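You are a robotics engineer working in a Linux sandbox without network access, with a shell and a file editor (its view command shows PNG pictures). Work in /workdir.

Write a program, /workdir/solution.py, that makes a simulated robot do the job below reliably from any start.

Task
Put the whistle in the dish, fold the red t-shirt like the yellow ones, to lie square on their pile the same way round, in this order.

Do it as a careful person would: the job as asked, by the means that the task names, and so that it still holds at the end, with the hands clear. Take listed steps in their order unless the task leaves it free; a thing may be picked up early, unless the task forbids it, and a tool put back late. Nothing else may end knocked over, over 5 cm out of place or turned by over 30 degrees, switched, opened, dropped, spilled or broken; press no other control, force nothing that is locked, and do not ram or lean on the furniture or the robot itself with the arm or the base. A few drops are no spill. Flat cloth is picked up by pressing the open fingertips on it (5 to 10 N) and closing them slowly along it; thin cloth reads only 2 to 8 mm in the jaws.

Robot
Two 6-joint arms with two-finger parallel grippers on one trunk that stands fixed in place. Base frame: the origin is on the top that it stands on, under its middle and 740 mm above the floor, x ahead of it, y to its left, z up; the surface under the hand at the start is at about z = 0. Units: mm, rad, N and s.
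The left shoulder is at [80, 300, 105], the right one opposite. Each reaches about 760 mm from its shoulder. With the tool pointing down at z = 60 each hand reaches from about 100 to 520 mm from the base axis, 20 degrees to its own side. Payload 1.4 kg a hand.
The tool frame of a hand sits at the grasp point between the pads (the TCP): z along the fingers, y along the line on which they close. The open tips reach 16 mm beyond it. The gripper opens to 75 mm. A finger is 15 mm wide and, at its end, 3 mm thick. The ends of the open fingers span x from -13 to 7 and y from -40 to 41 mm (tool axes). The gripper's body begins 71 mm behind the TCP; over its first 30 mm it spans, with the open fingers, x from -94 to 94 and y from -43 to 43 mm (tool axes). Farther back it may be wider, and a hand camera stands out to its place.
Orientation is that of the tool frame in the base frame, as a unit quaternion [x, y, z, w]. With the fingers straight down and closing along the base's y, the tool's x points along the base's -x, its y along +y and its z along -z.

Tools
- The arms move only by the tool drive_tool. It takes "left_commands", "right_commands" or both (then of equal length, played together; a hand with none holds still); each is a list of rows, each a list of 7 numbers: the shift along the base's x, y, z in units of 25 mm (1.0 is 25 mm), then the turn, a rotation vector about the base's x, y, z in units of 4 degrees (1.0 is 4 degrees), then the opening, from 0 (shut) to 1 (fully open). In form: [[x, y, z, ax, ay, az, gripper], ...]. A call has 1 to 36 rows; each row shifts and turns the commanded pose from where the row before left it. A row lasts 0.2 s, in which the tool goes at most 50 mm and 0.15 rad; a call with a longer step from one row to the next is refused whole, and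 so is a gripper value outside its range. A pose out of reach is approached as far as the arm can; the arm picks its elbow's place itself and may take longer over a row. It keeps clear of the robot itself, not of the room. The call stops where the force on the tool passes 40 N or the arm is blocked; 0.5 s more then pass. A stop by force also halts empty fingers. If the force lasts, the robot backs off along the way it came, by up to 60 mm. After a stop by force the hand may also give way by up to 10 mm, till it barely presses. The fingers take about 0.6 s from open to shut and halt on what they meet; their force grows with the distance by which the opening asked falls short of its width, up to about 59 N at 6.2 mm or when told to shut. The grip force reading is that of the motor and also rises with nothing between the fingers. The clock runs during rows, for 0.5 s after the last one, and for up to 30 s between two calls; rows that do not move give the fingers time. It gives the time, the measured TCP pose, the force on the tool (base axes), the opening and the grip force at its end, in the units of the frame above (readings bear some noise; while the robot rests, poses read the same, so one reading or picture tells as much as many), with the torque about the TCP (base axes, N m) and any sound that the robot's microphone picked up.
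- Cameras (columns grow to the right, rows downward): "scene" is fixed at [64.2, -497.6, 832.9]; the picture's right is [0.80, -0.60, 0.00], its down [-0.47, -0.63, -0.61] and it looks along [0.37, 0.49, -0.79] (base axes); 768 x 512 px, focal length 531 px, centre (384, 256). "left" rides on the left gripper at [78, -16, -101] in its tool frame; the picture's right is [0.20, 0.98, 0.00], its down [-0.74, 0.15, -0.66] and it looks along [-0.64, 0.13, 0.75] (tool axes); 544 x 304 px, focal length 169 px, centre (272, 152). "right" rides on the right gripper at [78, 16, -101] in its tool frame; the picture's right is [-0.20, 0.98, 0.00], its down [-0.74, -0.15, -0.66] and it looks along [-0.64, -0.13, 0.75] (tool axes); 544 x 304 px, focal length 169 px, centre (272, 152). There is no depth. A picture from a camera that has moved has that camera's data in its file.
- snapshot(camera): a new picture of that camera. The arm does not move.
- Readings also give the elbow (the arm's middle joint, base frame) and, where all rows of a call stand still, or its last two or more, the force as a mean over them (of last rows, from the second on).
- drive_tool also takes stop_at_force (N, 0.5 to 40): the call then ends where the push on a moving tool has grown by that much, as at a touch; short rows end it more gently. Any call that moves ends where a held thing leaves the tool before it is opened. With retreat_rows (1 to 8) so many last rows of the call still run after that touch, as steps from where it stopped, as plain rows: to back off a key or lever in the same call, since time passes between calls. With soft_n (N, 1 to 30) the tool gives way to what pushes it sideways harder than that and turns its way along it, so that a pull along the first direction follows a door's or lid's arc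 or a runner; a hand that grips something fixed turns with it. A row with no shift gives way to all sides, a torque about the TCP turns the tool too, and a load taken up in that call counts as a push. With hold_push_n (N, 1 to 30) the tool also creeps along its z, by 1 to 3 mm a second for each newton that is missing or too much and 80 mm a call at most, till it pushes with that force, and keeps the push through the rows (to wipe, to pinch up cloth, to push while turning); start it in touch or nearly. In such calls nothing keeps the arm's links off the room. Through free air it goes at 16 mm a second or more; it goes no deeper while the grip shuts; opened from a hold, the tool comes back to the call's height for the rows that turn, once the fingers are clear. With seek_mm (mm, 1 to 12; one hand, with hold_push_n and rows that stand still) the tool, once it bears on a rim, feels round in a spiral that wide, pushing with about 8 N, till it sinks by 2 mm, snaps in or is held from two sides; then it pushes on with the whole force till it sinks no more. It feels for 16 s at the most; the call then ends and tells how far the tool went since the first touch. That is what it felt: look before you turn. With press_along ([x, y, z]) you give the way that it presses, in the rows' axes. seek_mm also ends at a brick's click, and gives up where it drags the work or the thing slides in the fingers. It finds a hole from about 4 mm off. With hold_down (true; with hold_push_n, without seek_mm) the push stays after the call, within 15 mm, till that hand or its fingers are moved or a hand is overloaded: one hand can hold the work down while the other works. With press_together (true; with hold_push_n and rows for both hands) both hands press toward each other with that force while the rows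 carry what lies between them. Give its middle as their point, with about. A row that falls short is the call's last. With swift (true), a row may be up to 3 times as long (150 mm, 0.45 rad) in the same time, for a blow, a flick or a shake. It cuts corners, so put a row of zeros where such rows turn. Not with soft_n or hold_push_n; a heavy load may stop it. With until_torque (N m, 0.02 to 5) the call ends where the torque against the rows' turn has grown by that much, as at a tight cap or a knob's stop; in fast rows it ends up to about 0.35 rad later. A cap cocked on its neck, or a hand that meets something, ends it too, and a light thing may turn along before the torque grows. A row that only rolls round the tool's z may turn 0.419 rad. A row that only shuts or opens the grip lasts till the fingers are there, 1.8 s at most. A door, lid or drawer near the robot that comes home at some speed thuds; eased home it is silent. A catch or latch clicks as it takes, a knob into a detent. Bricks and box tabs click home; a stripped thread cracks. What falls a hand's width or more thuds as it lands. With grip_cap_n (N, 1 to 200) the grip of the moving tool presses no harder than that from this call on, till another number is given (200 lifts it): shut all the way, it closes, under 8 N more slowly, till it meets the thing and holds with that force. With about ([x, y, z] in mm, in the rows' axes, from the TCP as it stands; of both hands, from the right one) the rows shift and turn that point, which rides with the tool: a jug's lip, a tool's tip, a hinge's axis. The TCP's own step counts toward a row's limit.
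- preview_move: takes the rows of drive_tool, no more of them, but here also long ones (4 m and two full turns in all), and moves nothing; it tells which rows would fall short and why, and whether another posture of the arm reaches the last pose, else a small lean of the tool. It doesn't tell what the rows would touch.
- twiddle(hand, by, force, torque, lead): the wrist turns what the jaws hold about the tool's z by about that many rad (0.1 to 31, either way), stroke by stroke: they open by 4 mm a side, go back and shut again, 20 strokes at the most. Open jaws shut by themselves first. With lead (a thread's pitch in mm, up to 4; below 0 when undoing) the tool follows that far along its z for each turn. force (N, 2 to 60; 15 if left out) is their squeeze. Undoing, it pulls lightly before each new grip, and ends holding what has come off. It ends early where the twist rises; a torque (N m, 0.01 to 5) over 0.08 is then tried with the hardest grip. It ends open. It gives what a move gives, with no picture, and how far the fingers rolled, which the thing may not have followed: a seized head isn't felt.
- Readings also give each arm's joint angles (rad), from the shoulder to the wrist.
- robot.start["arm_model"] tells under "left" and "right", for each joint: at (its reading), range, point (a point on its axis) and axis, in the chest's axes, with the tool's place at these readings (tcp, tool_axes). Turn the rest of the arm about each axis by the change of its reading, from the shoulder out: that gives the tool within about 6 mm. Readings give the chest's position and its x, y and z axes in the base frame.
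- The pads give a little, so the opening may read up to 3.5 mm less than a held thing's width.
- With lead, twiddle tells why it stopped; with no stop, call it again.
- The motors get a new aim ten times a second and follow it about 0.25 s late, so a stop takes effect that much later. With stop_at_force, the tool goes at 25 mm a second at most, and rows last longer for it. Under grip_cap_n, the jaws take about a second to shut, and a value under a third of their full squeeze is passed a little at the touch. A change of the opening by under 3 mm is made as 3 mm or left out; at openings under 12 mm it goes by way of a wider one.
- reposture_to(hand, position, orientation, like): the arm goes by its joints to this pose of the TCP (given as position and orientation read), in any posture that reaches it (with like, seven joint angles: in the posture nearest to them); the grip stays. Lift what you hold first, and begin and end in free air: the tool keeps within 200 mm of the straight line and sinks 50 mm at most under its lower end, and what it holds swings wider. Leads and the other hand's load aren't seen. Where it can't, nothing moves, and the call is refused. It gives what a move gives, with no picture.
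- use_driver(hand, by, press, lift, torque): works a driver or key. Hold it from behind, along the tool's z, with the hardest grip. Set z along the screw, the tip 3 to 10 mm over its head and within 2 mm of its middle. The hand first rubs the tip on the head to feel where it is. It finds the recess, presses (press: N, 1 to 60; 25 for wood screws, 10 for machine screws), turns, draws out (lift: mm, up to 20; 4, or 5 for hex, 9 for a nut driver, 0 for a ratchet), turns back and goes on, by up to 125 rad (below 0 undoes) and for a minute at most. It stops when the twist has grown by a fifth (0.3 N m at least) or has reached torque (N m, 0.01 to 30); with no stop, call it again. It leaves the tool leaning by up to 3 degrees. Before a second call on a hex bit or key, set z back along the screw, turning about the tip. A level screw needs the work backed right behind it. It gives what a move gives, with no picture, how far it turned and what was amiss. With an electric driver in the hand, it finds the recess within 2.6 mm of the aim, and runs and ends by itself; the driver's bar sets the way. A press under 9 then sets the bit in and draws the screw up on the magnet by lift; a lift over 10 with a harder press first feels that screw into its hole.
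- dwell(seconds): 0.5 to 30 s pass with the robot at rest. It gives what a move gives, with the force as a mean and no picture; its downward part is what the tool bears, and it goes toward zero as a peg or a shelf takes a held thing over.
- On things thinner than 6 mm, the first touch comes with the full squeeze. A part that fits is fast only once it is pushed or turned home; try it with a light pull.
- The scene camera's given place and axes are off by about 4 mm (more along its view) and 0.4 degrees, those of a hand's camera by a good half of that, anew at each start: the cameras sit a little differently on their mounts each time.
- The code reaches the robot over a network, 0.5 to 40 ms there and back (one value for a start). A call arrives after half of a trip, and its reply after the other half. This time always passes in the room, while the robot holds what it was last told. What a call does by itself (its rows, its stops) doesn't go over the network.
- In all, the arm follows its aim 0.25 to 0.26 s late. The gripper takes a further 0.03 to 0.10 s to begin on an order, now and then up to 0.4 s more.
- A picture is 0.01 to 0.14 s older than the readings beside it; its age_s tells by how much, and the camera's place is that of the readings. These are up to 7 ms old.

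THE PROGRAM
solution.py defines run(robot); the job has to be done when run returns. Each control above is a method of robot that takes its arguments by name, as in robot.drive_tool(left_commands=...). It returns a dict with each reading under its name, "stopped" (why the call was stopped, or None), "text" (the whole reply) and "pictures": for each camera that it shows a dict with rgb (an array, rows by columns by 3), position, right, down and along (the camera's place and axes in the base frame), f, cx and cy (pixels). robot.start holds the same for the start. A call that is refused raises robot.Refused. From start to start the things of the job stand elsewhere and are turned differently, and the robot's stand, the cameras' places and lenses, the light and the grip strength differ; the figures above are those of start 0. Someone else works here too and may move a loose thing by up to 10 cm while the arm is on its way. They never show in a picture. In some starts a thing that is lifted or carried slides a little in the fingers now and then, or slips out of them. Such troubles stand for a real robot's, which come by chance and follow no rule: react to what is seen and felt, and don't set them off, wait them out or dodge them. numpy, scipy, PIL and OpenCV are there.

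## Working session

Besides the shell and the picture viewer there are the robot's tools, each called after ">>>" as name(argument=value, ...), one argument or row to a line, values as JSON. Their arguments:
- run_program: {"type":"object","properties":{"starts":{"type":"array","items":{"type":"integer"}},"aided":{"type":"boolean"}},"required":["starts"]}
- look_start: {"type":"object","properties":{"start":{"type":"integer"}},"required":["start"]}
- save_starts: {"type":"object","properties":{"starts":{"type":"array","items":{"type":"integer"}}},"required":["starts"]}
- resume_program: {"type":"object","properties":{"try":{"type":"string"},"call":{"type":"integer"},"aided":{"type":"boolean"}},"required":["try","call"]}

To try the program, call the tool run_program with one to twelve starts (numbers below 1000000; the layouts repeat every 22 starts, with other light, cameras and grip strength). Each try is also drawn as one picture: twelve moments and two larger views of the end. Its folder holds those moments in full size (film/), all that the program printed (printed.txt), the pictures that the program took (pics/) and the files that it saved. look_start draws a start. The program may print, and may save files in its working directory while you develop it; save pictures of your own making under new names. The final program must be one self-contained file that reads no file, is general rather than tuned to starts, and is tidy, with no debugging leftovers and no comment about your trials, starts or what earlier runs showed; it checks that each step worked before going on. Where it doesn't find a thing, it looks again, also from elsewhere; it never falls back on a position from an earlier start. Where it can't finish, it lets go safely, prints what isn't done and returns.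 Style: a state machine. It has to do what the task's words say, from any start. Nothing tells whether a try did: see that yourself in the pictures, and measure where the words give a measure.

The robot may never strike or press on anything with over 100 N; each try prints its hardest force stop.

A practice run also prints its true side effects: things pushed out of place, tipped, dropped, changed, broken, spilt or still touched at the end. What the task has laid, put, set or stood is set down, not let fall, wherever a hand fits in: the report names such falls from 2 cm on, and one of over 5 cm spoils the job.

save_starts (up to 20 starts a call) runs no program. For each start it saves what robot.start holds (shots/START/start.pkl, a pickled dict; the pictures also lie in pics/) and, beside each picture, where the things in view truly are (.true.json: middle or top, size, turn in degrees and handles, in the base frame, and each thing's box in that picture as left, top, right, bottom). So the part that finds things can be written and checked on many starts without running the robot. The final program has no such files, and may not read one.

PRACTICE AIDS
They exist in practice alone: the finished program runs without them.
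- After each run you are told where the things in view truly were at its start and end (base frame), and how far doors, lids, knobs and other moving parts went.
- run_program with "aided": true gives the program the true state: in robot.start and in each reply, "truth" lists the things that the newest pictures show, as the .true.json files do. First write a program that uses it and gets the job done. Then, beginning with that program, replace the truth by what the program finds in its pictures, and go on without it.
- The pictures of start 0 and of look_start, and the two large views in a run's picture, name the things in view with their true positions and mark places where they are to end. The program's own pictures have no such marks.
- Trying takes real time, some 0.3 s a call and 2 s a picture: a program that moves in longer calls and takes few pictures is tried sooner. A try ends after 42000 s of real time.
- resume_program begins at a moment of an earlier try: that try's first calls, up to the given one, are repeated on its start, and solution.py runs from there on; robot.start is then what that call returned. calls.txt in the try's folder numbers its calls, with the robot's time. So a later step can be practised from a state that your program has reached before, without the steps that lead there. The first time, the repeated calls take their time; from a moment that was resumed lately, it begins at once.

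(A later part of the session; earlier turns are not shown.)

```bash
cd /workdir && sed -n 1,420p src/job.py
```

```text
FOLD_U = 87.0

# A way to hang the shirt from two spots and lay it out again. length: between the hands, at most;
# drop: how far it hangs down; flap: what the left hand turns over at the end.
Lay = namedtuple("Lay", "name spots length drop flap", defaults=(0,))


def pair(left, right):
    return {"left": left, "right": right}


def mirrored(point, origin, normal):
    return point - 2 * normal * ((point - origin) @ normal)


class Job:
    """The state machine. Each state is a method that returns the name of the next one."""

    def __init__(self, robot):
        self.robot = robot
        self.arms = Arms(robot)
        self.plan = self.arms.plan
        self.eyes = Eyes(self.arms)
        self.pile = self.dish = self.whistle = self.held = self.cloth = self.fit = self.choice = None
        self.front = 0.0
        self.history = []
        self.failures = 0
        self.whistle_done = self.shirt_done = False

    def run(self):
        state = "survey"
        for _ in range(MAX_STATES):
            log("STATE", state)
            try:
                state = getattr(self, state)()
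            except (Stuck, self.robot.Refused) as trouble:
                log("TROUBLE", trouble, where())
                self.failures += 1
                state = self.recover()
            if state == "done" or self.failures > 10:
                break
        self.let_go()
        with contextlib.suppress(Stuck, self.robot.Refused):
            self.arms.travel({h: self.arms.parked(h) for h in HANDS})
        if not self.whistle_done:
            print("Not done: the whistle is not in the dish.")
        if not self.shirt_done:
            print("Not done: the red t-shirt does not lie neatly folded on the pile.")

    def recover(self):
        if self.held and self.arms.width("left") > 10 and self.failures < 6:
            return "place_whistle"
        self.let_go()
        return "inspect" if self.whistle_done else "find_whistle" if self.pile else "survey"

    # ---- Looking

    def look(self, lookout=0):
        self.arms.travel({h: Pose(*self.arms.kin[h].forward(q), 0.0 if h == "left" and self.held else 0.3)
                          for h, q in LOOKOUTS[lookout].items()})
        pictures = []
        for camera in ("scene",) + HANDS:
            pictures.append(self.eyes.picture(camera))
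            self.eyes.learn(pictures[-1])
        return pictures

    def table(self):
        return TABLE.points[..., 0] < self.front - 12

    def free_table(self):
        return self.table() & ~self.pile.holds(TABLE.points, 40)

    def around(self, thing):
        return self.free_table() & (norm(TABLE.points - thing.centre) < 190)

    def search(self, find, area, pictures):
        """Find a thing, with more pictures from other places where need be."""
        thing = find(pictures, area) or find(pictures[1:], area)
        for lookout in (3, 2, 0):
            if thing is None:
                more = self.look(lookout)
                pictures = pictures + more
                thing = find(pictures, area) or find(more, area) or find(more[1:], area)
        if thing is None:
            raise Stuck("a thing is not in sight")
        return thing

    def keep_off(self):
        self.plan.blocks = [self.pile._replace(half=self.pile.half + 12, top=PILE_TOP + 5), self.dish]

    def left_limit(self):
        """How far to the left the shirt may be spread."""
        return min(self.pile.corners()[:, 1].min() - 45, self.dish.corners()[:, 1].min() - 25, 60)

    def survey(self):
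        self.eyes.learn(self.eyes.picture("scene"))
        pictures = self.look(0) + self.look(1)
        self.front = front_edge(pictures)
        self.pile = self.search(find_pile, self.table(), pictures)
        log("pile", self.pile, "front", self.front, variant(self))
        return "find_whistle"

    # ---- Moving

    def reading(self, hand, point):
        """What the hand's position reads when it truly is at this point."""
        return point - self.eyes.error(hand, point)

    def stop(self, points, azimuths, leans=None):
        """Poses with the shut fingertips at these points."""
        tips = {h: self.plan.within_reach(h, self.reading(h, p)) for h, p in points.items()}
        return {h: Pose.from_tip(p, self.plan.easy(h, p, azimuths[h], (leans or {}).get(h, 0)), 0.0) for h, p in tips.items()}

    def rehearse(self, poses):
        """Hover over poses that the hands are to reach later, to see how far off their readings are there."""
        self.arms.hover({h: p._replace(grip=0.3) for h, p in poses.items()}, 45)
        for hand in poses:
            picture = self.eyes.picture(hand)
            log("  rehearse", hand, picture.trust, self.eyes.error(hand, self.arms.pose(hand).position))

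    def lower(self, hands):
        """Bring what these hands hold down to the table, clear of the pile and the dish."""
        start = {h: self.arms.aim[h] for h in hands}
        points = {h: at_height(self.whistle.centre, 6) if self.held else at_height(p.tip, 25) for h, p in start.items()}
        if not self.held:
            shift = Y * max(max(p[1] for p in points.values()) - self.left_limit() + 60, 0)
            points = {h: p - shift for h, p in points.items()}
        azimuths = {h: self.arms.joints(h)[0] - self.arms.joints(h)[5] for h in hands}
        above = {h: at_height(p, max(start[h].tip[2] * 0.8, 100)) for h, p in points.items()}
        self.arms.move(*self.plan.track(start, [self.stop(above, azimuths), self.stop(points, azimuths)]), by_joints=True)

    def let_go(self):
        """Lower what the hands may hold, open them and lift them clear."""
        arms = self.arms
        for hands in (HANDS, ["right"], ["left"]):
            arms.settle(hands)
            holding = [h for h in hands if arms.grip[h] == 0 and arms.width(h) > 1 and arms.aim[h].tip[2] > 75]
            with contextlib.suppress(Stuck, self.robot.Refused):
                if holding:
                    self.lower(holding)
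            busy = [h for h in hands if arms.grip[h] == 0 or arms.aim[h].tip[2] < 65]
            with contextlib.suppress(Stuck, self.robot.Refused):
                if busy:
                    arms.release(busy, 0.45)
        self.held = None

    # ---- The whistle

    def close_look(self, find, thing, grip, distance):
        """Hover by a thing with the left hand until its camera shows the thing where it was expected."""
        for _ in range(4):
            point = self.reading("left", thing.centre) + 24 * UP
            axes = self.plan.astride("left", point, thing.yaw, self.held and self.held.axes)
            self.arms.hover({"left": Pose(point - axes @ vec(18, 0, distance), axes, grip)}, 0, 50)
            area, pictures = self.around(thing), [self.eyes.picture("left")]
            found = find(pictures, area) or find(pictures + [self.eyes.picture("scene")], area)
            log("close", thing, found)
            if found and norm(found.centre - thing.centre) < 25 and abs(wrap(found.yaw - thing.yaw, np.pi)) < 0.35:
                return found
            before, thing = thing, found or self.search(find, self.free_table(), self.look(1))
            if not found and norm(thing.centre - before.centre) < 12:
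                return thing
        raise Stuck("a thing does not stay put")

    def touch_down(self, thing, z, grip):
        """Lower the left hand over a thing to this height, and on until it touches."""
        arms = self.arms
        point = thing.centre - self.eyes.error("left", arms.pose("left").position) + z * UP
        pose = Pose(point, self.plan.astride("left", point, thing.yaw, self.held and self.held.axes), grip)
        arms.hover({"left": pose}, 42, 50)
        arms.move({"left": pose._replace(position=point + 24 * UP)}, pace=(10, 0.14))
        arms.arrive({"left": arms.aim["left"]})
        arms.move({"left": arms.aim["left"]._replace(position=arms.aim["left"].position - 19 * UP)}, pace=(10, 0.14))
        arms.play([{"left": arms.aim["left"]}] * 7, hold_push_n=3, press_along=[0, 0, -1])
        arms.settle(["left"], 6.0)

    def find_whistle(self):
        pictures = self.look(1)
        self.dish = self.search(find_dish, self.free_table(), pictures)
        self.whistle = self.search(find_whistle, self.free_table(), pictures)
        self.keep_off()
        log("whistle", self.whistle, "dish", self.dish)
        self.whistle_done = self.dish.holds(self.whistle.centre, -14)
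        if not self.whistle_done:
            return "pick_whistle"
        self.failures = 0
        return "done" if self.shirt_done else "inspect"

    def pick_whistle(self):
        arms = self.arms
        self.whistle = self.close_look(find_whistle, self.whistle, 0.65, 95)
        self.touch_down(self.whistle, 16, 0.65)
        arms.move(arms.shifted(["left"], 3 * UP))
        arms.play([{"left": arms.aim["left"]._replace(grip=0.0)}], grip_cap_n=20)
        if not 10 < arms.width("left") < 30:
            arms.release(["left"], 0.65)
            raise Stuck("the whistle is not in the jaws")
        self.held = arms.pose("left")
        arms.move(arms.shifted(["left"], 35 * UP), pace=(20, 0.14))
        return "place_whistle"

    def place_whistle(self):
        self.dish = self.close_look(find_dish, self.dish, 0.0, 150)
        self.arms.check_hold(["left"])
        self.touch_down(self.dish, self.held.position[2] + 4, 0.0)
        self.held = None
        self.arms.release(["left"], 0.42)
        return "find_whistle"

    # ---- Spreading the shirt

    def inspect(self):
        """Look at the shirt and choose the next step."""
        last = self.history[-1] if self.history and self.failures < 3 else None
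        pictures = self.look(0)
        self.cloth = Cloth(View(pictures, 6))
        for lookout in (1, 2):
            if self.cloth.hidden > (0.02 if last in ("first side", "second side", "half") else 0.08):
                pictures += self.look(lookout)
                self.cloth = Cloth(View(pictures, 6))
        self.pile = find_pile(pictures, self.table()) or self.pile
        self.dish = find_dish(pictures, self.around(self.dish)) or self.dish
        self.keep_off()
        self.fit = max((Fit(self.cloth, shape) for shape in SHAPES), key=lambda fit: fit.score)
        dump(self, pictures)
        if last == "half" and self.squared(214, 22, 218):
            return "stack"
        if last == "second side" and self.squared(425, 30, 203):
            return "fold_in_half"
        if last == "first side" and self.half_folded():
            return "fold_second_side"
        if len(self.history) >= MAX_ACTIONS:
            return "done"
        for self.choice in self.lays(last):
            if self.can_lay(self.choice):
                return "lay"
        return "drag_out"

    def did(self, name):
        self.history.append(name)
        self.failures = 0
        return "inspect"

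    def spot(self, edge, inward=None, depth=27, **how):
        inward = self.cloth.inward(edge) if inward is None else inward
        return Spot.edge(edge + (depth + 4 * (self.failures % 3)) * inward, bearing(inward), **how)

    def corner(self, place, outward):
        """The spot for the cloth's corner near a place of the fitted shape."""
        return self.spot(self.cloth.extreme(self.fit.rotation @ unit((*outward, 0)), self.fit.place(vec(*place, 0))))

    def edge(self, place):
        return self.spot(self.cloth.nearest_edge(self.fit.place(vec(*place, 0))))

    def hem_corner(self):
        """The spot for the far hem corner, taken from the side."""
        return self.spot(self.cloth.nearest_edge(self.fit.place(vec(150, -24, 0))), -self.fit.rotation[:, 0], 22,
                         play=0.3, tilt=0.15)

    def lays(self, last):
        """Ways to go on from how the shirt lies, the best first."""
        fit, cloth = self.fit, self.cloth
        shape = fit.shape if fit.score > (0.25 if last == "sleeves" else 0.42) and last else None
        twice = self.history[-2:] == [last] * 2
        if shape is SIDEWAYS and cloth.face_up and fit.score > 0.74:
            hem, shoulder = self.hem_corner(), Spot.pinch(fit.place(vec(FOLD_U, -378, 0)), bearing(fit.rotation[:, 0]), 0.3)
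            yield Lay("first side", pair(hem, shoulder), (hem.point - shoulder.point) @ fit.rotation[:, 1] + 6, 340, 112)
        if shape is SIDEWAYS and not cloth.face_up and not twice:
            for place in ((82, -412), (110, -397)):
                yield Lay("side", pair(self.corner((150, 0), (1, 1)), self.edge(place)), 385, 350)
        if shape is SIDEWAYS:
            yield Lay("diagonal", pair(self.corner((-125, 0), (-1, 1)), self.corner((248, -310), (1, -0.2))), 480, 295)
        if shape is HEM_LEFT:
            for place in ((268, -295), (255, -325), (240, -355)):
                yield Lay("side", pair(self.corner((0, 0), (-0.3, 1)), self.edge(place)), 390, 345)
        if shape is BY_SLEEVES:
            yield Lay("diagonal", pair(self.corner((335, 150), (1, 1)), self.corner((0, -238), (-0.2, -1))), 480, 295)
        if last == "ends" or (shape is HEM_RIGHT and last != "sleeves"):
            tips = cloth.extreme(unit((-0.4, 1, 0))), cloth.extreme(unit((1, -0.3 if shape is HEM_RIGHT else 0.25, 0)))
            if norm(tips[0] - tips[1]) > 300:
                yield Lay("sleeves", pair(*map(self.spot, tips)), 480, 355)
        if last == "drag":
            tips = cloth.ends()
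            if norm(tips[0] - tips[1]) > (410 if twice else 450):
                yield Lay("ends", pair(*map(self.spot, tips)), 480, 330)

    def lay_ends(self, lay, length):
        """Where the hands come down."""
        y = min(self.left_limit() - 30, -25 if lay.flap else np.inf)
        x = 60 + np.sqrt(max(120 ** 2 - (y - length + 300) ** 2, (88 if lay.flap else 68) ** 2))
        return pair(vec(x - 0.25 * lay.flap, y, 14 + 0.3 * lay.flap), vec(x, y - length, 14))

    def lay_tops(self, lay, ends, x):
        """Where the hands hold the shirt so that it hangs free and straight."""
        return {h: vec(x, p[1], lay.drop + 52 + 0.54 * lay.flap * (h == "left")) for h, p in ends.items()}

    def plan_grasps(self, spots, *later):
        self.plan.errors.update({h: self.eyes.error(h, s.point) for h, s in spots.items()})
        return self.plan.grasps({h: s._replace(point=self.reading(h, s.point)) for h, s in spots.items()}, *later)

    def plan_lift(self, lay):
        span = lay.spots["left"].point - lay.spots["right"].point
        swing = wrap(np.pi / 2 - bearing(span))
        ends = self.lay_ends(lay, lay.length)
        slack = max(lay.length - norm(span), 0) / 2
        tops = {h: self.lay_tops(lay, ends, 422)[h] + vec(0, sign * slack, 15) for h, sign in pair(-1, 1).items()}
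        grasps, cost = self.plan_grasps(lay.spots, tops, swing)
        stops = self.plan.track({h: g.pose for h, g in grasps.items()}, [
            self.stop({h: at_height(lay.spots[h].point * (1 - s) + tops[h] * s, 14 + (tops[h][2] - 14) * rise) for h in HANDS},
                      {h: grasps[h].azimuth + swing * s for h in HANDS})
            for s, rise in ((0.02, 0.1), (0.15, 0.35), (0.35, 0.6), (0.55, 0.8), (0.8, 0.95), (1, 1))])
        return grasps, stops, {h: grasps[h].azimuth + swing for h in HANDS}, cost + self.plan.risk(stops)

    def can_lay(self, lay):
        if any(spot.point[0] > self.front - 20 or self.pile.holds(spot.point, 50) for spot in lay.spots.values()):
            return False
        try:
            cost = self.plan_lift(lay)[-1]
        except Stuck:
            cost = np.inf
        log("option", lay.name, [s.point.round()[:2] for s in lay.spots.values()], round(cost, 2))
        return cost < 3.5

    def grasp(self, grasps, height=60):
        """Hover, correct the aim by the hands' cameras, make sure that the shirt still lies there, and take it."""
        aimed = {h: self.eyes.error(h, at_height(g.pose.position, 0)) for h, g in grasps.items()}
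        self.arms.hover({h: g.pose for h, g in grasps.items()}, height)
        for hand, grasp in grasps.items():
            view = View([self.eyes.picture(hand)], 6)
            near = view.seen & (norm(TABLE.points - grasp.pose.position) < 130) & (np.abs(self.cloth.depth) > 22)
            wrong = near & (view.red != self.cloth.mask) & ~TABLE.grown(self.cloth.print, 15)
            shift = aimed[hand] - self.eyes.error(hand, self.arms.pose(hand).position)
            log("  aim", hand, shift.round(), "wrong", round(wrong.sum() / max(near.sum(), 1), 2), near.sum())
            if wrong.sum() > 0.25 * near.sum() > 50 and not self.failures:
                raise Stuck("the shirt has moved")
            grasps[hand] = grasp._replace(pose=grasp.pose._replace(position=grasp.pose.position + shift))
        self.arms.take(grasps)

    def lift(self, stops, pace):
        self.arms.play(self.arms.path(stops[0], by_joints=True), slack=80)
        self.arms.settle(stops[0])
        self.arms.move(*stops[1:], pace=pace, by_joints=True)
        self.arms.check_hold(stops[0])

    def span(self):
        left, right = (self.arms.pose(h).tip for h in HANDS)
        return norm(left + self.eyes.error("left", left) - right - self.eyes.error("right", right))

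    def stretch(self, length):
        """Part the hands until the cloth is taut or this long. Returns how far apart they can be."""
        arms = self.arms
        while (before := self.span()) < length - 8:
            step = min((length - before) / 2, 13)
            arms.move({h: arms.aim[h]._replace(position=arms.aim[h].position + sign * step * Y)
                       for h, sign in pair(1, -1).items()})
            pull = (arms.read("right", "force") - arms.read("left", "force"))[1] / 2
            if pull > 8 or self.span() - before < 2 or (pull > 2.4 and self.span() - before < 1.5 * step):
                return self.span() - 8
        return min(self.span(), length)

    def lay(self):
        """Hang the shirt from two points and draw it toward the robot while it comes down."""
        arms, lay = self.arms, self.choice
        grasps, stops, azimuths, _ = self.plan_lift(lay)
        self.grasp(grasps)
        self.lift(stops, (70, 0.25))
        length = lay.length if lay.flap else self.stretch(lay.length)
        ends = self.lay_ends(lay, length)
        tops = self.lay_tops(lay, ends, ends["right"][0] + lay.drop + 84)
        x = min(self.front + 44, *(self.plan.within_reach(h, p)[0] for h, p in tops.items()))
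        tops = self.lay_tops(lay, ends, x)
        log("lay", length, ends, tops)
        stops = [self.stop({h: p + (tops[h] - p) * s for h, p in ends.items()}, azimuths) for s in (1, 0.75, 0.5, 0.25, 0)]
        if lay.flap:
            stops += [self.stop({**ends, "left": ends["left"] + lay.flap * vec(ahead, 0, up)}, azimuths, {"left": 0.8 * ahead * Y})
                      for ahead, up in ((0.4, 0.12), (0.8, -0.05), (1, -0.3))]
        stops = self.plan.track(arms.aim, stops)
        rows = arms.path(stops[0], pace=(48, 0.2), by_joints=True)
        rows += rows[-1:] * 4
        arms.play(rows + arms.through(stops[1:], rows[-1], pace=(55, 0.22), by_joints=True))
        arms.check_hold(HANDS)
        arms.release(HANDS, brushes={"left": X} if lay.flap else {})
        return self.did(lay.name)

    def drag_spots(self):
        """Where one hand may take the shirt, the best first: a loose end, else anywhere inside its outline."""
        cloth = self.cloth
        beside = self.table() & ~self.pile.holds(TABLE.points, 55) & ~self.dish.holds(TABLE.points, 35)
        if self.failures < 2:
            if not self.history:
                tip = cloth.extreme(Y)
            else:
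                tip = cloth.ends()[0] if self.history[-1] == "drag" else cloth.extreme(X)
            if TABLE.sample(beside, tip[None]):
                yield self.spot(tip, play=1.0)
        for area, z in ((beside, 0), (self.pile.holds(TABLE.points, -30), PILE_TOP)):
            depth = np.minimum(cloth.depth, self.front - 35 - TABLE.points[..., 0]) * area
            inner = TABLE.points[depth > np.clip(depth.max() - 5, 15, 28)]
            for k in range(4 if len(inner) else 0):
                way = heading(2.0 * (len(self.history) + self.failures + k))
                yield Spot.pinch(at_height(inner[(inner @ way).argmax()], z))

    def plan_drag(self):
        top = vec(335, self.left_limit() - 90, 555)
        end = top - vec(5, 520, 531)
        for spot in self.drag_spots():
            up = [at_height(spot.point * (1 - s) + top * s, z + spot.point[2] * (1 - s))
                  for s, z in ((0, 65), (0.1, 205), (0.4, 390), (1, top[2]))]
            try:
                grasps, cost = self.plan_grasps({"right": spot}, {"right": top})
                if cost < 3.5:
                    return grasps, self.plan.track({"right": grasps["right"].pose}, [
                        self.stop({"right": p}, {"right": grasps["right"].azimuth})
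                        for p in up + [top + (end - top) * s for s in (0.25, 0.5, 0.75, 1)]])
            except Stuck:
                continue
        raise Stuck("the shirt is out of reach")
```

```bash
cd /workdir && sed -n 420,600p src/job.py; cat dev/trace.py; cat dev/res.sh dev/res.py dev/mk.sh
```

```text
    def drag_out(self):
        """Lift the shirt by one point and lay it out in a line, so that a far corner comes to its end."""
        grasps, stops = self.plan_drag()
        self.grasp(grasps, 100)
        self.lift(stops[:4], (90, 0.28))
        self.arms.move(*stops[4:], pace=(65, 0.25), by_joints=True)
        self.arms.check_hold(["right"])
        self.arms.release(["right"], 0.45)
        return self.did("drag")

    # ---- Folding

    def first_fold(self):
        """A point of the folded edge, the direction across the shirt, and how far in the collar's middle lies."""
        fit = self.fit
        near = [self.cloth.extreme(-fit.rotation[:, 0], fit.place(vec(-FOLD_U, y, 0)), 60) for y in (-340, -50)]
        across = np.cross(unit(near[1] - near[0]), UP)
        return near[0], across, (fit.place(vec(0, -412, 0)) - near[0]) @ across

    def half_folded(self):
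        if self.fit.shape is not SIDEWAYS or self.cloth.face_up:
            return False
        edge, across, collar = self.first_fold()
        hem = (self.fit.place(vec(150, 0, 0)) - edge) @ across
        log("first fold: collar", collar, "hem", hem, self.cloth.area)
        return self.fit.score > 0.68 and abs(collar - FOLD_U) < 22 and abs(hem - 150 - FOLD_U) < 35

    def squared(self, length, tolerance, widest):
        """Whether the shirt is a tidy rectangle of this length and of the pile's width."""
        box = self.cloth.box(np.pi / 2)
        log("squared", box, self.cloth.excess(box), self.cloth.cover(box))
        return (abs(2 * box.half[0] - length) < tolerance and 160 < 2 * box.half[1] < widest
                and self.cloth.excess(box).max() < 24 and self.cloth.cover(box) > 0.9)

    def dragged(self, drag):
        """How far the shirt's trailing end has truly come in a drag by about so much."""
        view, way = View([self.eyes.picture("scene")], 6), unit(drag)
        tail = (np.abs(self.cloth.depth) < 25) & ((TABLE.points - self.cloth.extreme(-way)) @ way < 70)
        misses = Grid((-35, -45), (36, 46), 2.5).points.reshape(-1, 3)
        seen = TABLE.sample(view.seen * np.where(view.red, 1, -1), TABLE.points[tail] + drag + misses[:, None])
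        agreement = (seen * np.where(self.cloth.mask[tail], 1, -1)).sum(axis=1) / (np.abs(seen).sum(axis=1) + 200)
        log("dragged", drag, misses[(agreement - norm(misses) / 800).argmax()], agreement.max(), np.abs(seen).mean())
        return drag + misses[(agreement - norm(misses) / 800).argmax()]

    def turn_over(self, spots, goals, drag=0 * X):
        """Carry two spots of an edge in an arc to their goals, like the page of a book; drag the shirt first."""
        onward = unit(sum(goals[h] - s.point for h, s in spots.items()) * vec(1, 1, 0))
        spans = {h: (goals[h] - s.point) @ onward for h, s in spots.items()}

        def stop(grasps, angle, shift):
            share = np.interp(angle, (0.6, 2.6), (0, 1))
            return self.stop({h: goals[h] + shift - span * onward * (1 + np.cos(angle)) / 2
                              + min(0.45 * span, 150) * np.sin(angle) * UP for h, span in spans.items()},
                             {h: g.azimuth + share * flip_roll(g.bearing, onward) for h, g in grasps.items()},
                             dict.fromkeys(HANDS, 0.85 * share * np.cross(UP, onward)))

        def route(grasps, moved):
            pull, steps = drag + 16 * unit(drag), int(np.ceil(norm(drag) / 45))
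            places = [(0.6, min(k / steps, 1) * pull) for k in range(steps + 2)] if steps else [(0.6, drag)]
            places += [(0.6 + (np.pi - 0.6) * s, pull + (moved - pull) * s) for s in np.linspace(0, 1, 9)[1:]]
            return self.plan.track({h: g.pose for h, g in grasps.items()}, [stop(grasps, *place) for place in places])

        later = ({h: p + drag for h, p in goals.items()}, 0.0, onward)
        self.rehearse(route(self.plan_grasps(spots, *later)[0], drag)[-1])
        grasps, cost = self.plan_grasps(spots, *later)
        self.grasp(grasps)
        stops = route(grasps, drag)
        log("turn", [s.point.round() for s in spots.values()], goals, drag, cost, self.plan.risk(stops))
        poses([{h: g.pose for h, g in grasps.items()}] + stops)
        self.lift(stops[:-8] if drag.any() else stops, (35, 0.2))
        if drag.any():
            stops = route(grasps, self.dragged(drag))
            peek(self)
            self.arms.move(*stops[-8:], pace=(35, 0.2), by_joints=True)
            self.arms.check_hold(HANDS)
        self.arms.arrive(stops[-1])
        peek(self)
        self.arms.release(HANDS, brushes=dict.fromkeys(HANDS, onward))

    def fold_second_side(self):
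        edge, across, collar = self.first_fold()
        width = np.clip(2 * collar, 168, 176) + 8
        spots = pair(self.hem_corner(), self.spot(self.cloth.nearest_edge(self.fit.place(vec(236, -291, 0))),
                                                  self.fit.rotation @ heading(np.pi + 0.3), 23, play=0.3, tilt=0.3))
        goals = {h: mirrored(s.point, edge + width * across, across) + 15 * UP for h, s in spots.items()}
        goals["left"] -= 10 * across
        self.turn_over(spots, goals)
        return self.did("second side")

    def fold_in_half(self):
        """Draw the strip to the left by its hem, into the reach of both hands, and lay the hem on the shoulders."""
        box = self.cloth.box(np.pi / 2)
        along, sides = heading(box.yaw), pair(heading(box.yaw - np.pi / 2), heading(box.yaw + np.pi / 2))
        spots = {h: Spot(self.cloth.inside_corner(along, side, 22, 21), bearing(-along - 0.2 * side), 0.25, 44.0, (0.28, 0.14, 0))
                 for h, side in sides.items()}
        goals = {h: box.centre - (box.half[0] - HEM) * along + (box.half[1] - SPREAD) * side + 20 * UP for h, side in sides.items()}
        self.turn_over(spots, goals, along * max(min(self.pile.corners()[:, 1].min() - 38, 90) - box.centre[1], 0))
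        return self.did("half")

    def far_end(self):
        """Where the far end of the shirt lies on the pile: how far ahead of the pile's middle, and how far to its left."""
        points = self.pile.local(Cloth(View([self.eyes.picture("scene")], self.pile.top + 11)).points)
        far = points[points[:, 0] > points[:, 0].max() - 75]
        aside = np.mean(np.percentile(far[:, 1], (1, 99)))
        return (far[:, 0] - np.abs(far[:, 1] - aside) / 2).max(), aside

    def stack(self):
        """Lift the folded shirt by collar and hem, hang it behind the pile and draw it onto it toward the robot."""
        arms, box = self.arms, self.cloth.box(np.pi / 2)
        along, side = heading(box.yaw), heading(box.yaw - np.pi / 2)
        start, offsets = self.cloth.collar(box) + (DEPTH + 5 * self.failures) * along, pair(50, -66)
        spots = pair(Spot(start + offsets["left"] * side, box.yaw + 1.1, 0.5, 60.0, (0.27, 0.2, 0.13)),
                     Spot(start + offsets["right"] * side, box.yaw - 0.2, 0.3, 60.0, (0.27, 0.2)))
        hang = box.half[0] - box.local(start)[0]
        pile = self.pile = self.search(find_pile, self.table(), self.look(1))
        out, swing = heading(pile.yaw), wrap(pile.yaw + np.pi - box.yaw)
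        edge = pile.centre + FOLDED_HALF[0] * out - 0.5 * box.local(start)[1] * np.cross(UP, out) + pile.top * UP
        end = edge - (hang - 3) * out + 20 * UP
        top, over = start + 0.7 * hang * along + (hang + 90) * UP, edge + 50 * out + (hang + 35) * UP
        first, last = edge - 20 * out + (hang - 30) * UP, end + 25 * out + 12 * UP
        carry = [(start + (top - start) * vec(s * s, s * s, s), 0, s / 2) for s in (0.2, 0.45, 0.7, 1)]
        carry += [(top + (over - top) * s, min(1.25 * s, 1), 0.5) for s in (0.2, 0.4, 0.6, 0.8)]
        back = [(end + (over - 90 * out - end) * s, 1, 1 - s / 2) for s in (0.25, 0.5, 0.75, 1)]
        down = [(over, 1, 0.5), (first + 70 * out + 8 * UP, 1, 0.5)]
        down += [(first + (last - first) * s, 1, 0.6 + 0.4 * s) for s in np.linspace(0, 1, 5)] + [(end, 1, 1)]

        def stop(grasps, slant, centre, swung, flipped):
            line = turn(swing * swung * UP) @ turn(-np.pi * flipped * side) @ turn(slant * min(2 * flipped, 1) * UP) @ side
            return self.stop({h: centre + PART * offset * line for h, offset in offsets.items()},
                             {h: g.azimuth + swing * swung + flip_roll(g.bearing, along) * flipped for h, g in grasps.items()},
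                             dict.fromkeys(HANDS, 1.4 * np.cross(out, UP) * max(flipped - 0.5, 0)))

        def route(grasps, slant, places, begin=None):
            return self.plan.track(begin or {h: g.pose for h, g in grasps.items()}, [stop(grasps, slant, *p) for p in places])

        later, slant = ({h: end + offset * np.cross(UP, out) for h, offset in offsets.items()}, swing, along), SLANT
        self.rehearse(route(self.plan_grasps(spots, *later)[0], slant, carry + down)[-1])
        grasps, cost = self.plan_grasps(spots, *later)
        grasps["left"] = grasps["left"]._replace(follow=FOLLOW * grasps["left"].follow)
        self.grasp(grasps)
        stops = route(grasps, slant, carry + down)
        log("stack", [s.point.round() for s in spots.values()], hang, pile, end, cost, self.plan.risk(stops))
        poses([{h: g.pose for h, g in grasps.items()}] + stops)
        peek(self)
        if min(map(arms.width, HANDS)) < 3.5 and self.failures < 2:
            arms.release(HANDS, brushes={h: -heading(g.bearing) for h, g in grasps.items()})
            raise Stuck("a hand has missed the lower layers")
        for tolerance in (8, 12, np.inf):
            self.lift(stops[:-6], (35, 0.2))
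            arms.arrive(stops[-7])
            peek(self)
            arms.move(*stops[-6:], pace=(28, 0.2), by_joints=True)
            arms.check_hold(HANDS)
            arms.arrive(stops[-1])
            ahead, aside = self.far_end()
            log("far end", slant, ahead, aside)
            peek(self)
            if abs(aside) < tolerance:
                break
            slant += np.clip(aside / 170, -0.3, 0.3)
            stops = route(grasps, slant, back + down, arms.aim)
        arms.release(HANDS, brushes={h: unit(np.sign(offset) * 0.7 * np.cross(UP, out) - out) for h, offset in offsets.items()})
        self.did("stack")
        return "check_pile"

    def check_pile(self):
        pictures = self.look(1) + self.look(3)
        cloth = self.cloth = Cloth(View(pictures, PILE_TOP + 6))
        box = cloth.box(self.pile.yaw)
        misses = np.abs(self.pile.local(box.corners())[:, :2]) - FOLDED_HALF
        log("ON PILE", box, self.pile, misses, cloth.excess(box), cloth.cover(box), cloth.face_up)
        dump(self, pictures, PILE_TOP + 6)
        self.shirt_done = (cloth.face_up and np.abs(misses).max() < 22 and cloth.excess(box).max() < 16
                           and cloth.cover(box) > 0.92)
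        if STOP_ON_PILE and not self.shirt_done: return "done"  # DEV
        return "find_whistle" if self.shirt_done else "inspect"


def run(robot):
    Job(Traced(robot)).run()

# ---- development only: logs every call and saves the readings with each picture
import time as _time, builtins as _b, json as _json, pickle as _pickle
_LOG=[]
def log(*a):
    if not _LOG: _LOG.append(open('log.txt','w'))
    _b.print(*map(_fmt,a),file=_LOG[0],flush=True)
def _fmt(v):
    if isinstance(v,Block): return f"<{v.centre[0]:.0f},{v.centre[1]:.0f} {np.degrees(v.yaw):.0f}d {2*v.half[0]:.0f}x{2*v.half[1]:.0f}>"
    if isinstance(v,dict): return '{'+' '.join(f'{k}:{_fmt(x)}' for k,x in v.items())+'}'
    if isinstance(v,(list,tuple,np.ndarray)): return '['+','.join(_fmt(x) for x in v)+']'
    if isinstance(v,(float,np.floating)): return f'{v:.0f}' if abs(v)>=20 or np.isinf(v) or v==round(v) else f'{v:.2f}'
    return str(v)
class Traced:
    def __init__(self,robot):
        self.r=robot; self.start=dict(robot.start); self.Refused=robot.Refused; self.w0=_time.time(); self.n=0; self.shots=0
        if 'left_position' not in self.start: self.start.update(robot.dwell(seconds=0.5))
        self.start.setdefault('arm_model',ARM_MODEL); self.last=self.start; self.truth=self.start.get('truth')
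    def __getattr__(self,name):
        def call(**k):
            r=getattr(self.r,name)(**k); self.n+=1
            if r.get('truth'): self.truth=r['truth']
            if name=='preview_move':
                if 'short' in r['text']: log('   preview:',r['text'].replace('\n',' / ')[:200])
            elif name=='snapshot':
                self.shots+=1
                _json.dump({k_:v for k_,v in self.last.items() if k_ not in ('pictures','text','arm_model','truth')}|{'truth':self.truth,'camera':k['camera']},open(f'state_{self.shots:03d}.json','w'))
                s=self.shirt()
                log(f"[{self.n}] snap {self.shots} {k['camera']}",{a:s[a] for a in ('own_corners','neck','lies_open','top_z') if a in s} if s and k['camera']=='scene' else '')
            else:
                self.last=r; hs=[h for h in HANDS if h+'_commands' in k] or HANDS
                extra=[l[:160] for l in r['text'].split('\n') if not l.startswith(('left_','right_','time','chest')) and 'joints allow' not in l]
                log(f"[{self.n}] w{_time.time()-self.w0:.0f} t{r['time']}",*[f"| {h[0]} {np.round(r[h+'_position']).astype(int).tolist()} F{np.round(r[h+'_force']).astype(int).tolist()} w{r[h+'_gripper_width']} g{r[h+'_grip_force']:.0f}" for h in hs],r['stopped'] or '',*extra)
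            return r
        return call
    def shirt(self):
        for t in self.truth or []:
            if t['name']=='red t-shirt': return t
MAX_STATES=80; MAX_ACTIONS=13; STOP_ON_PILE=True; SPREAD=10; DEPTH=45; HEM=29; SLANT=0.15; FOLLOW=1.4; PART=1.05
def variant(job): return ''
def peek(job):
    log('PEEK',job.robot.shots+1)
    for c in ('scene',)+HANDS: job.robot.snapshot(camera=c)
def dump(job,pictures,z=6):
    C,Q=(np.array(a) for a in zip(*(p.flatten(TABLE,z) for p in pictures))); W=Q[...,None]**3
    c=(C*W).sum(0)/(W.sum(0)+1e-12); im=np.uint8(np.clip(np.exp(c)*125-8,0,255)*(Q.max(0)>0)[...,None])
    job.dumps=getattr(job,'dumps',0)+1; f=job.fit; s=job.robot.shirt()
    _pickle.dump(dict(im=im,colours=np.float16(c),quality=np.float16(Q.max(0)),history=list(job.history),failures=job.failures,truth=job.robot.truth,call=job.robot.n,
        outline=f.place(f.shape.outline),matched=f.matched,score=f.score,shape=f.shape.name,pile=tuple(job.pile),dish=tuple(job.dish),front=job.front,errors=job.eyes.errors,grain=np.float16(job.eyes.grain),weight=job.eyes.weight>0),open(f'look_{job.dumps:02d}.pkl','wb'))
    log('LOOK',job.dumps,'call',job.robot.n,job.history[-1:],f'{f.shape.name} {f.score:.2f} area {job.cloth.area:.0f} print {job.cloth.print.sum()*6.25:.0f} hidden {job.cloth.hidden:.2f} trust',[p.trust for p in pictures])

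def poses(stops):
    for st in stops: log('     ',*[f"{h[0]} {_fmt(p.tip.round())} z{_fmt(p.axes[:,2].round(1))} y{_fmt(p.axes[:,1].round(1))}" for h,p in st.items()])
def where():
    import traceback,sys
    tb=sys.exc_info()[2]; names=[f.name for f in traceback.extract_tb(tb)][2:]
    while tb.tb_next: tb=tb.tb_next
    v=tb.tb_frame.f_locals
    return '@'+'>'.join(n for n in names if n[0]!='<')+(f" {v['hand']} {_fmt(np.reshape(v['positions'],(-1,3))[0])} {_fmt(v['axes'][0].T.round(1))}" if 'positions' in v else '')
#!/bin/bash
# res.sh "last step" "states to stop at" "NAME=value,..."
cd /workdir; echo "RESUME=['$1']; STOP_AT='${2:-drag_out lay}'.split(); SET=dict($3)" > /tmp/cfg.py; dev/mk.sh /tmp/cfg.py dev/res.py $4
def run(robot):
    job=Job(Traced(robot))
    if job.robot.start['time']>5:
        job.survey(); job.dish=job.search(find_dish,job.free_table(),job.look(1)); job.keep_off()
        job.whistle_done=True; job.history=list(RESUME); job.survey=lambda:'inspect'; job.find_whistle=lambda:'done'
        for s in STOP_AT: setattr(job,s,lambda:'done')
        globals().update(SET)
    job.run()
#!/bin/bash
cd /workdir; cat src/base.py src/plan.py src/motion.py src/vision.py src/things.py src/shirt.py src/job.py dev/armmodel.py dev/trace.py "$@" > solution.py
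```

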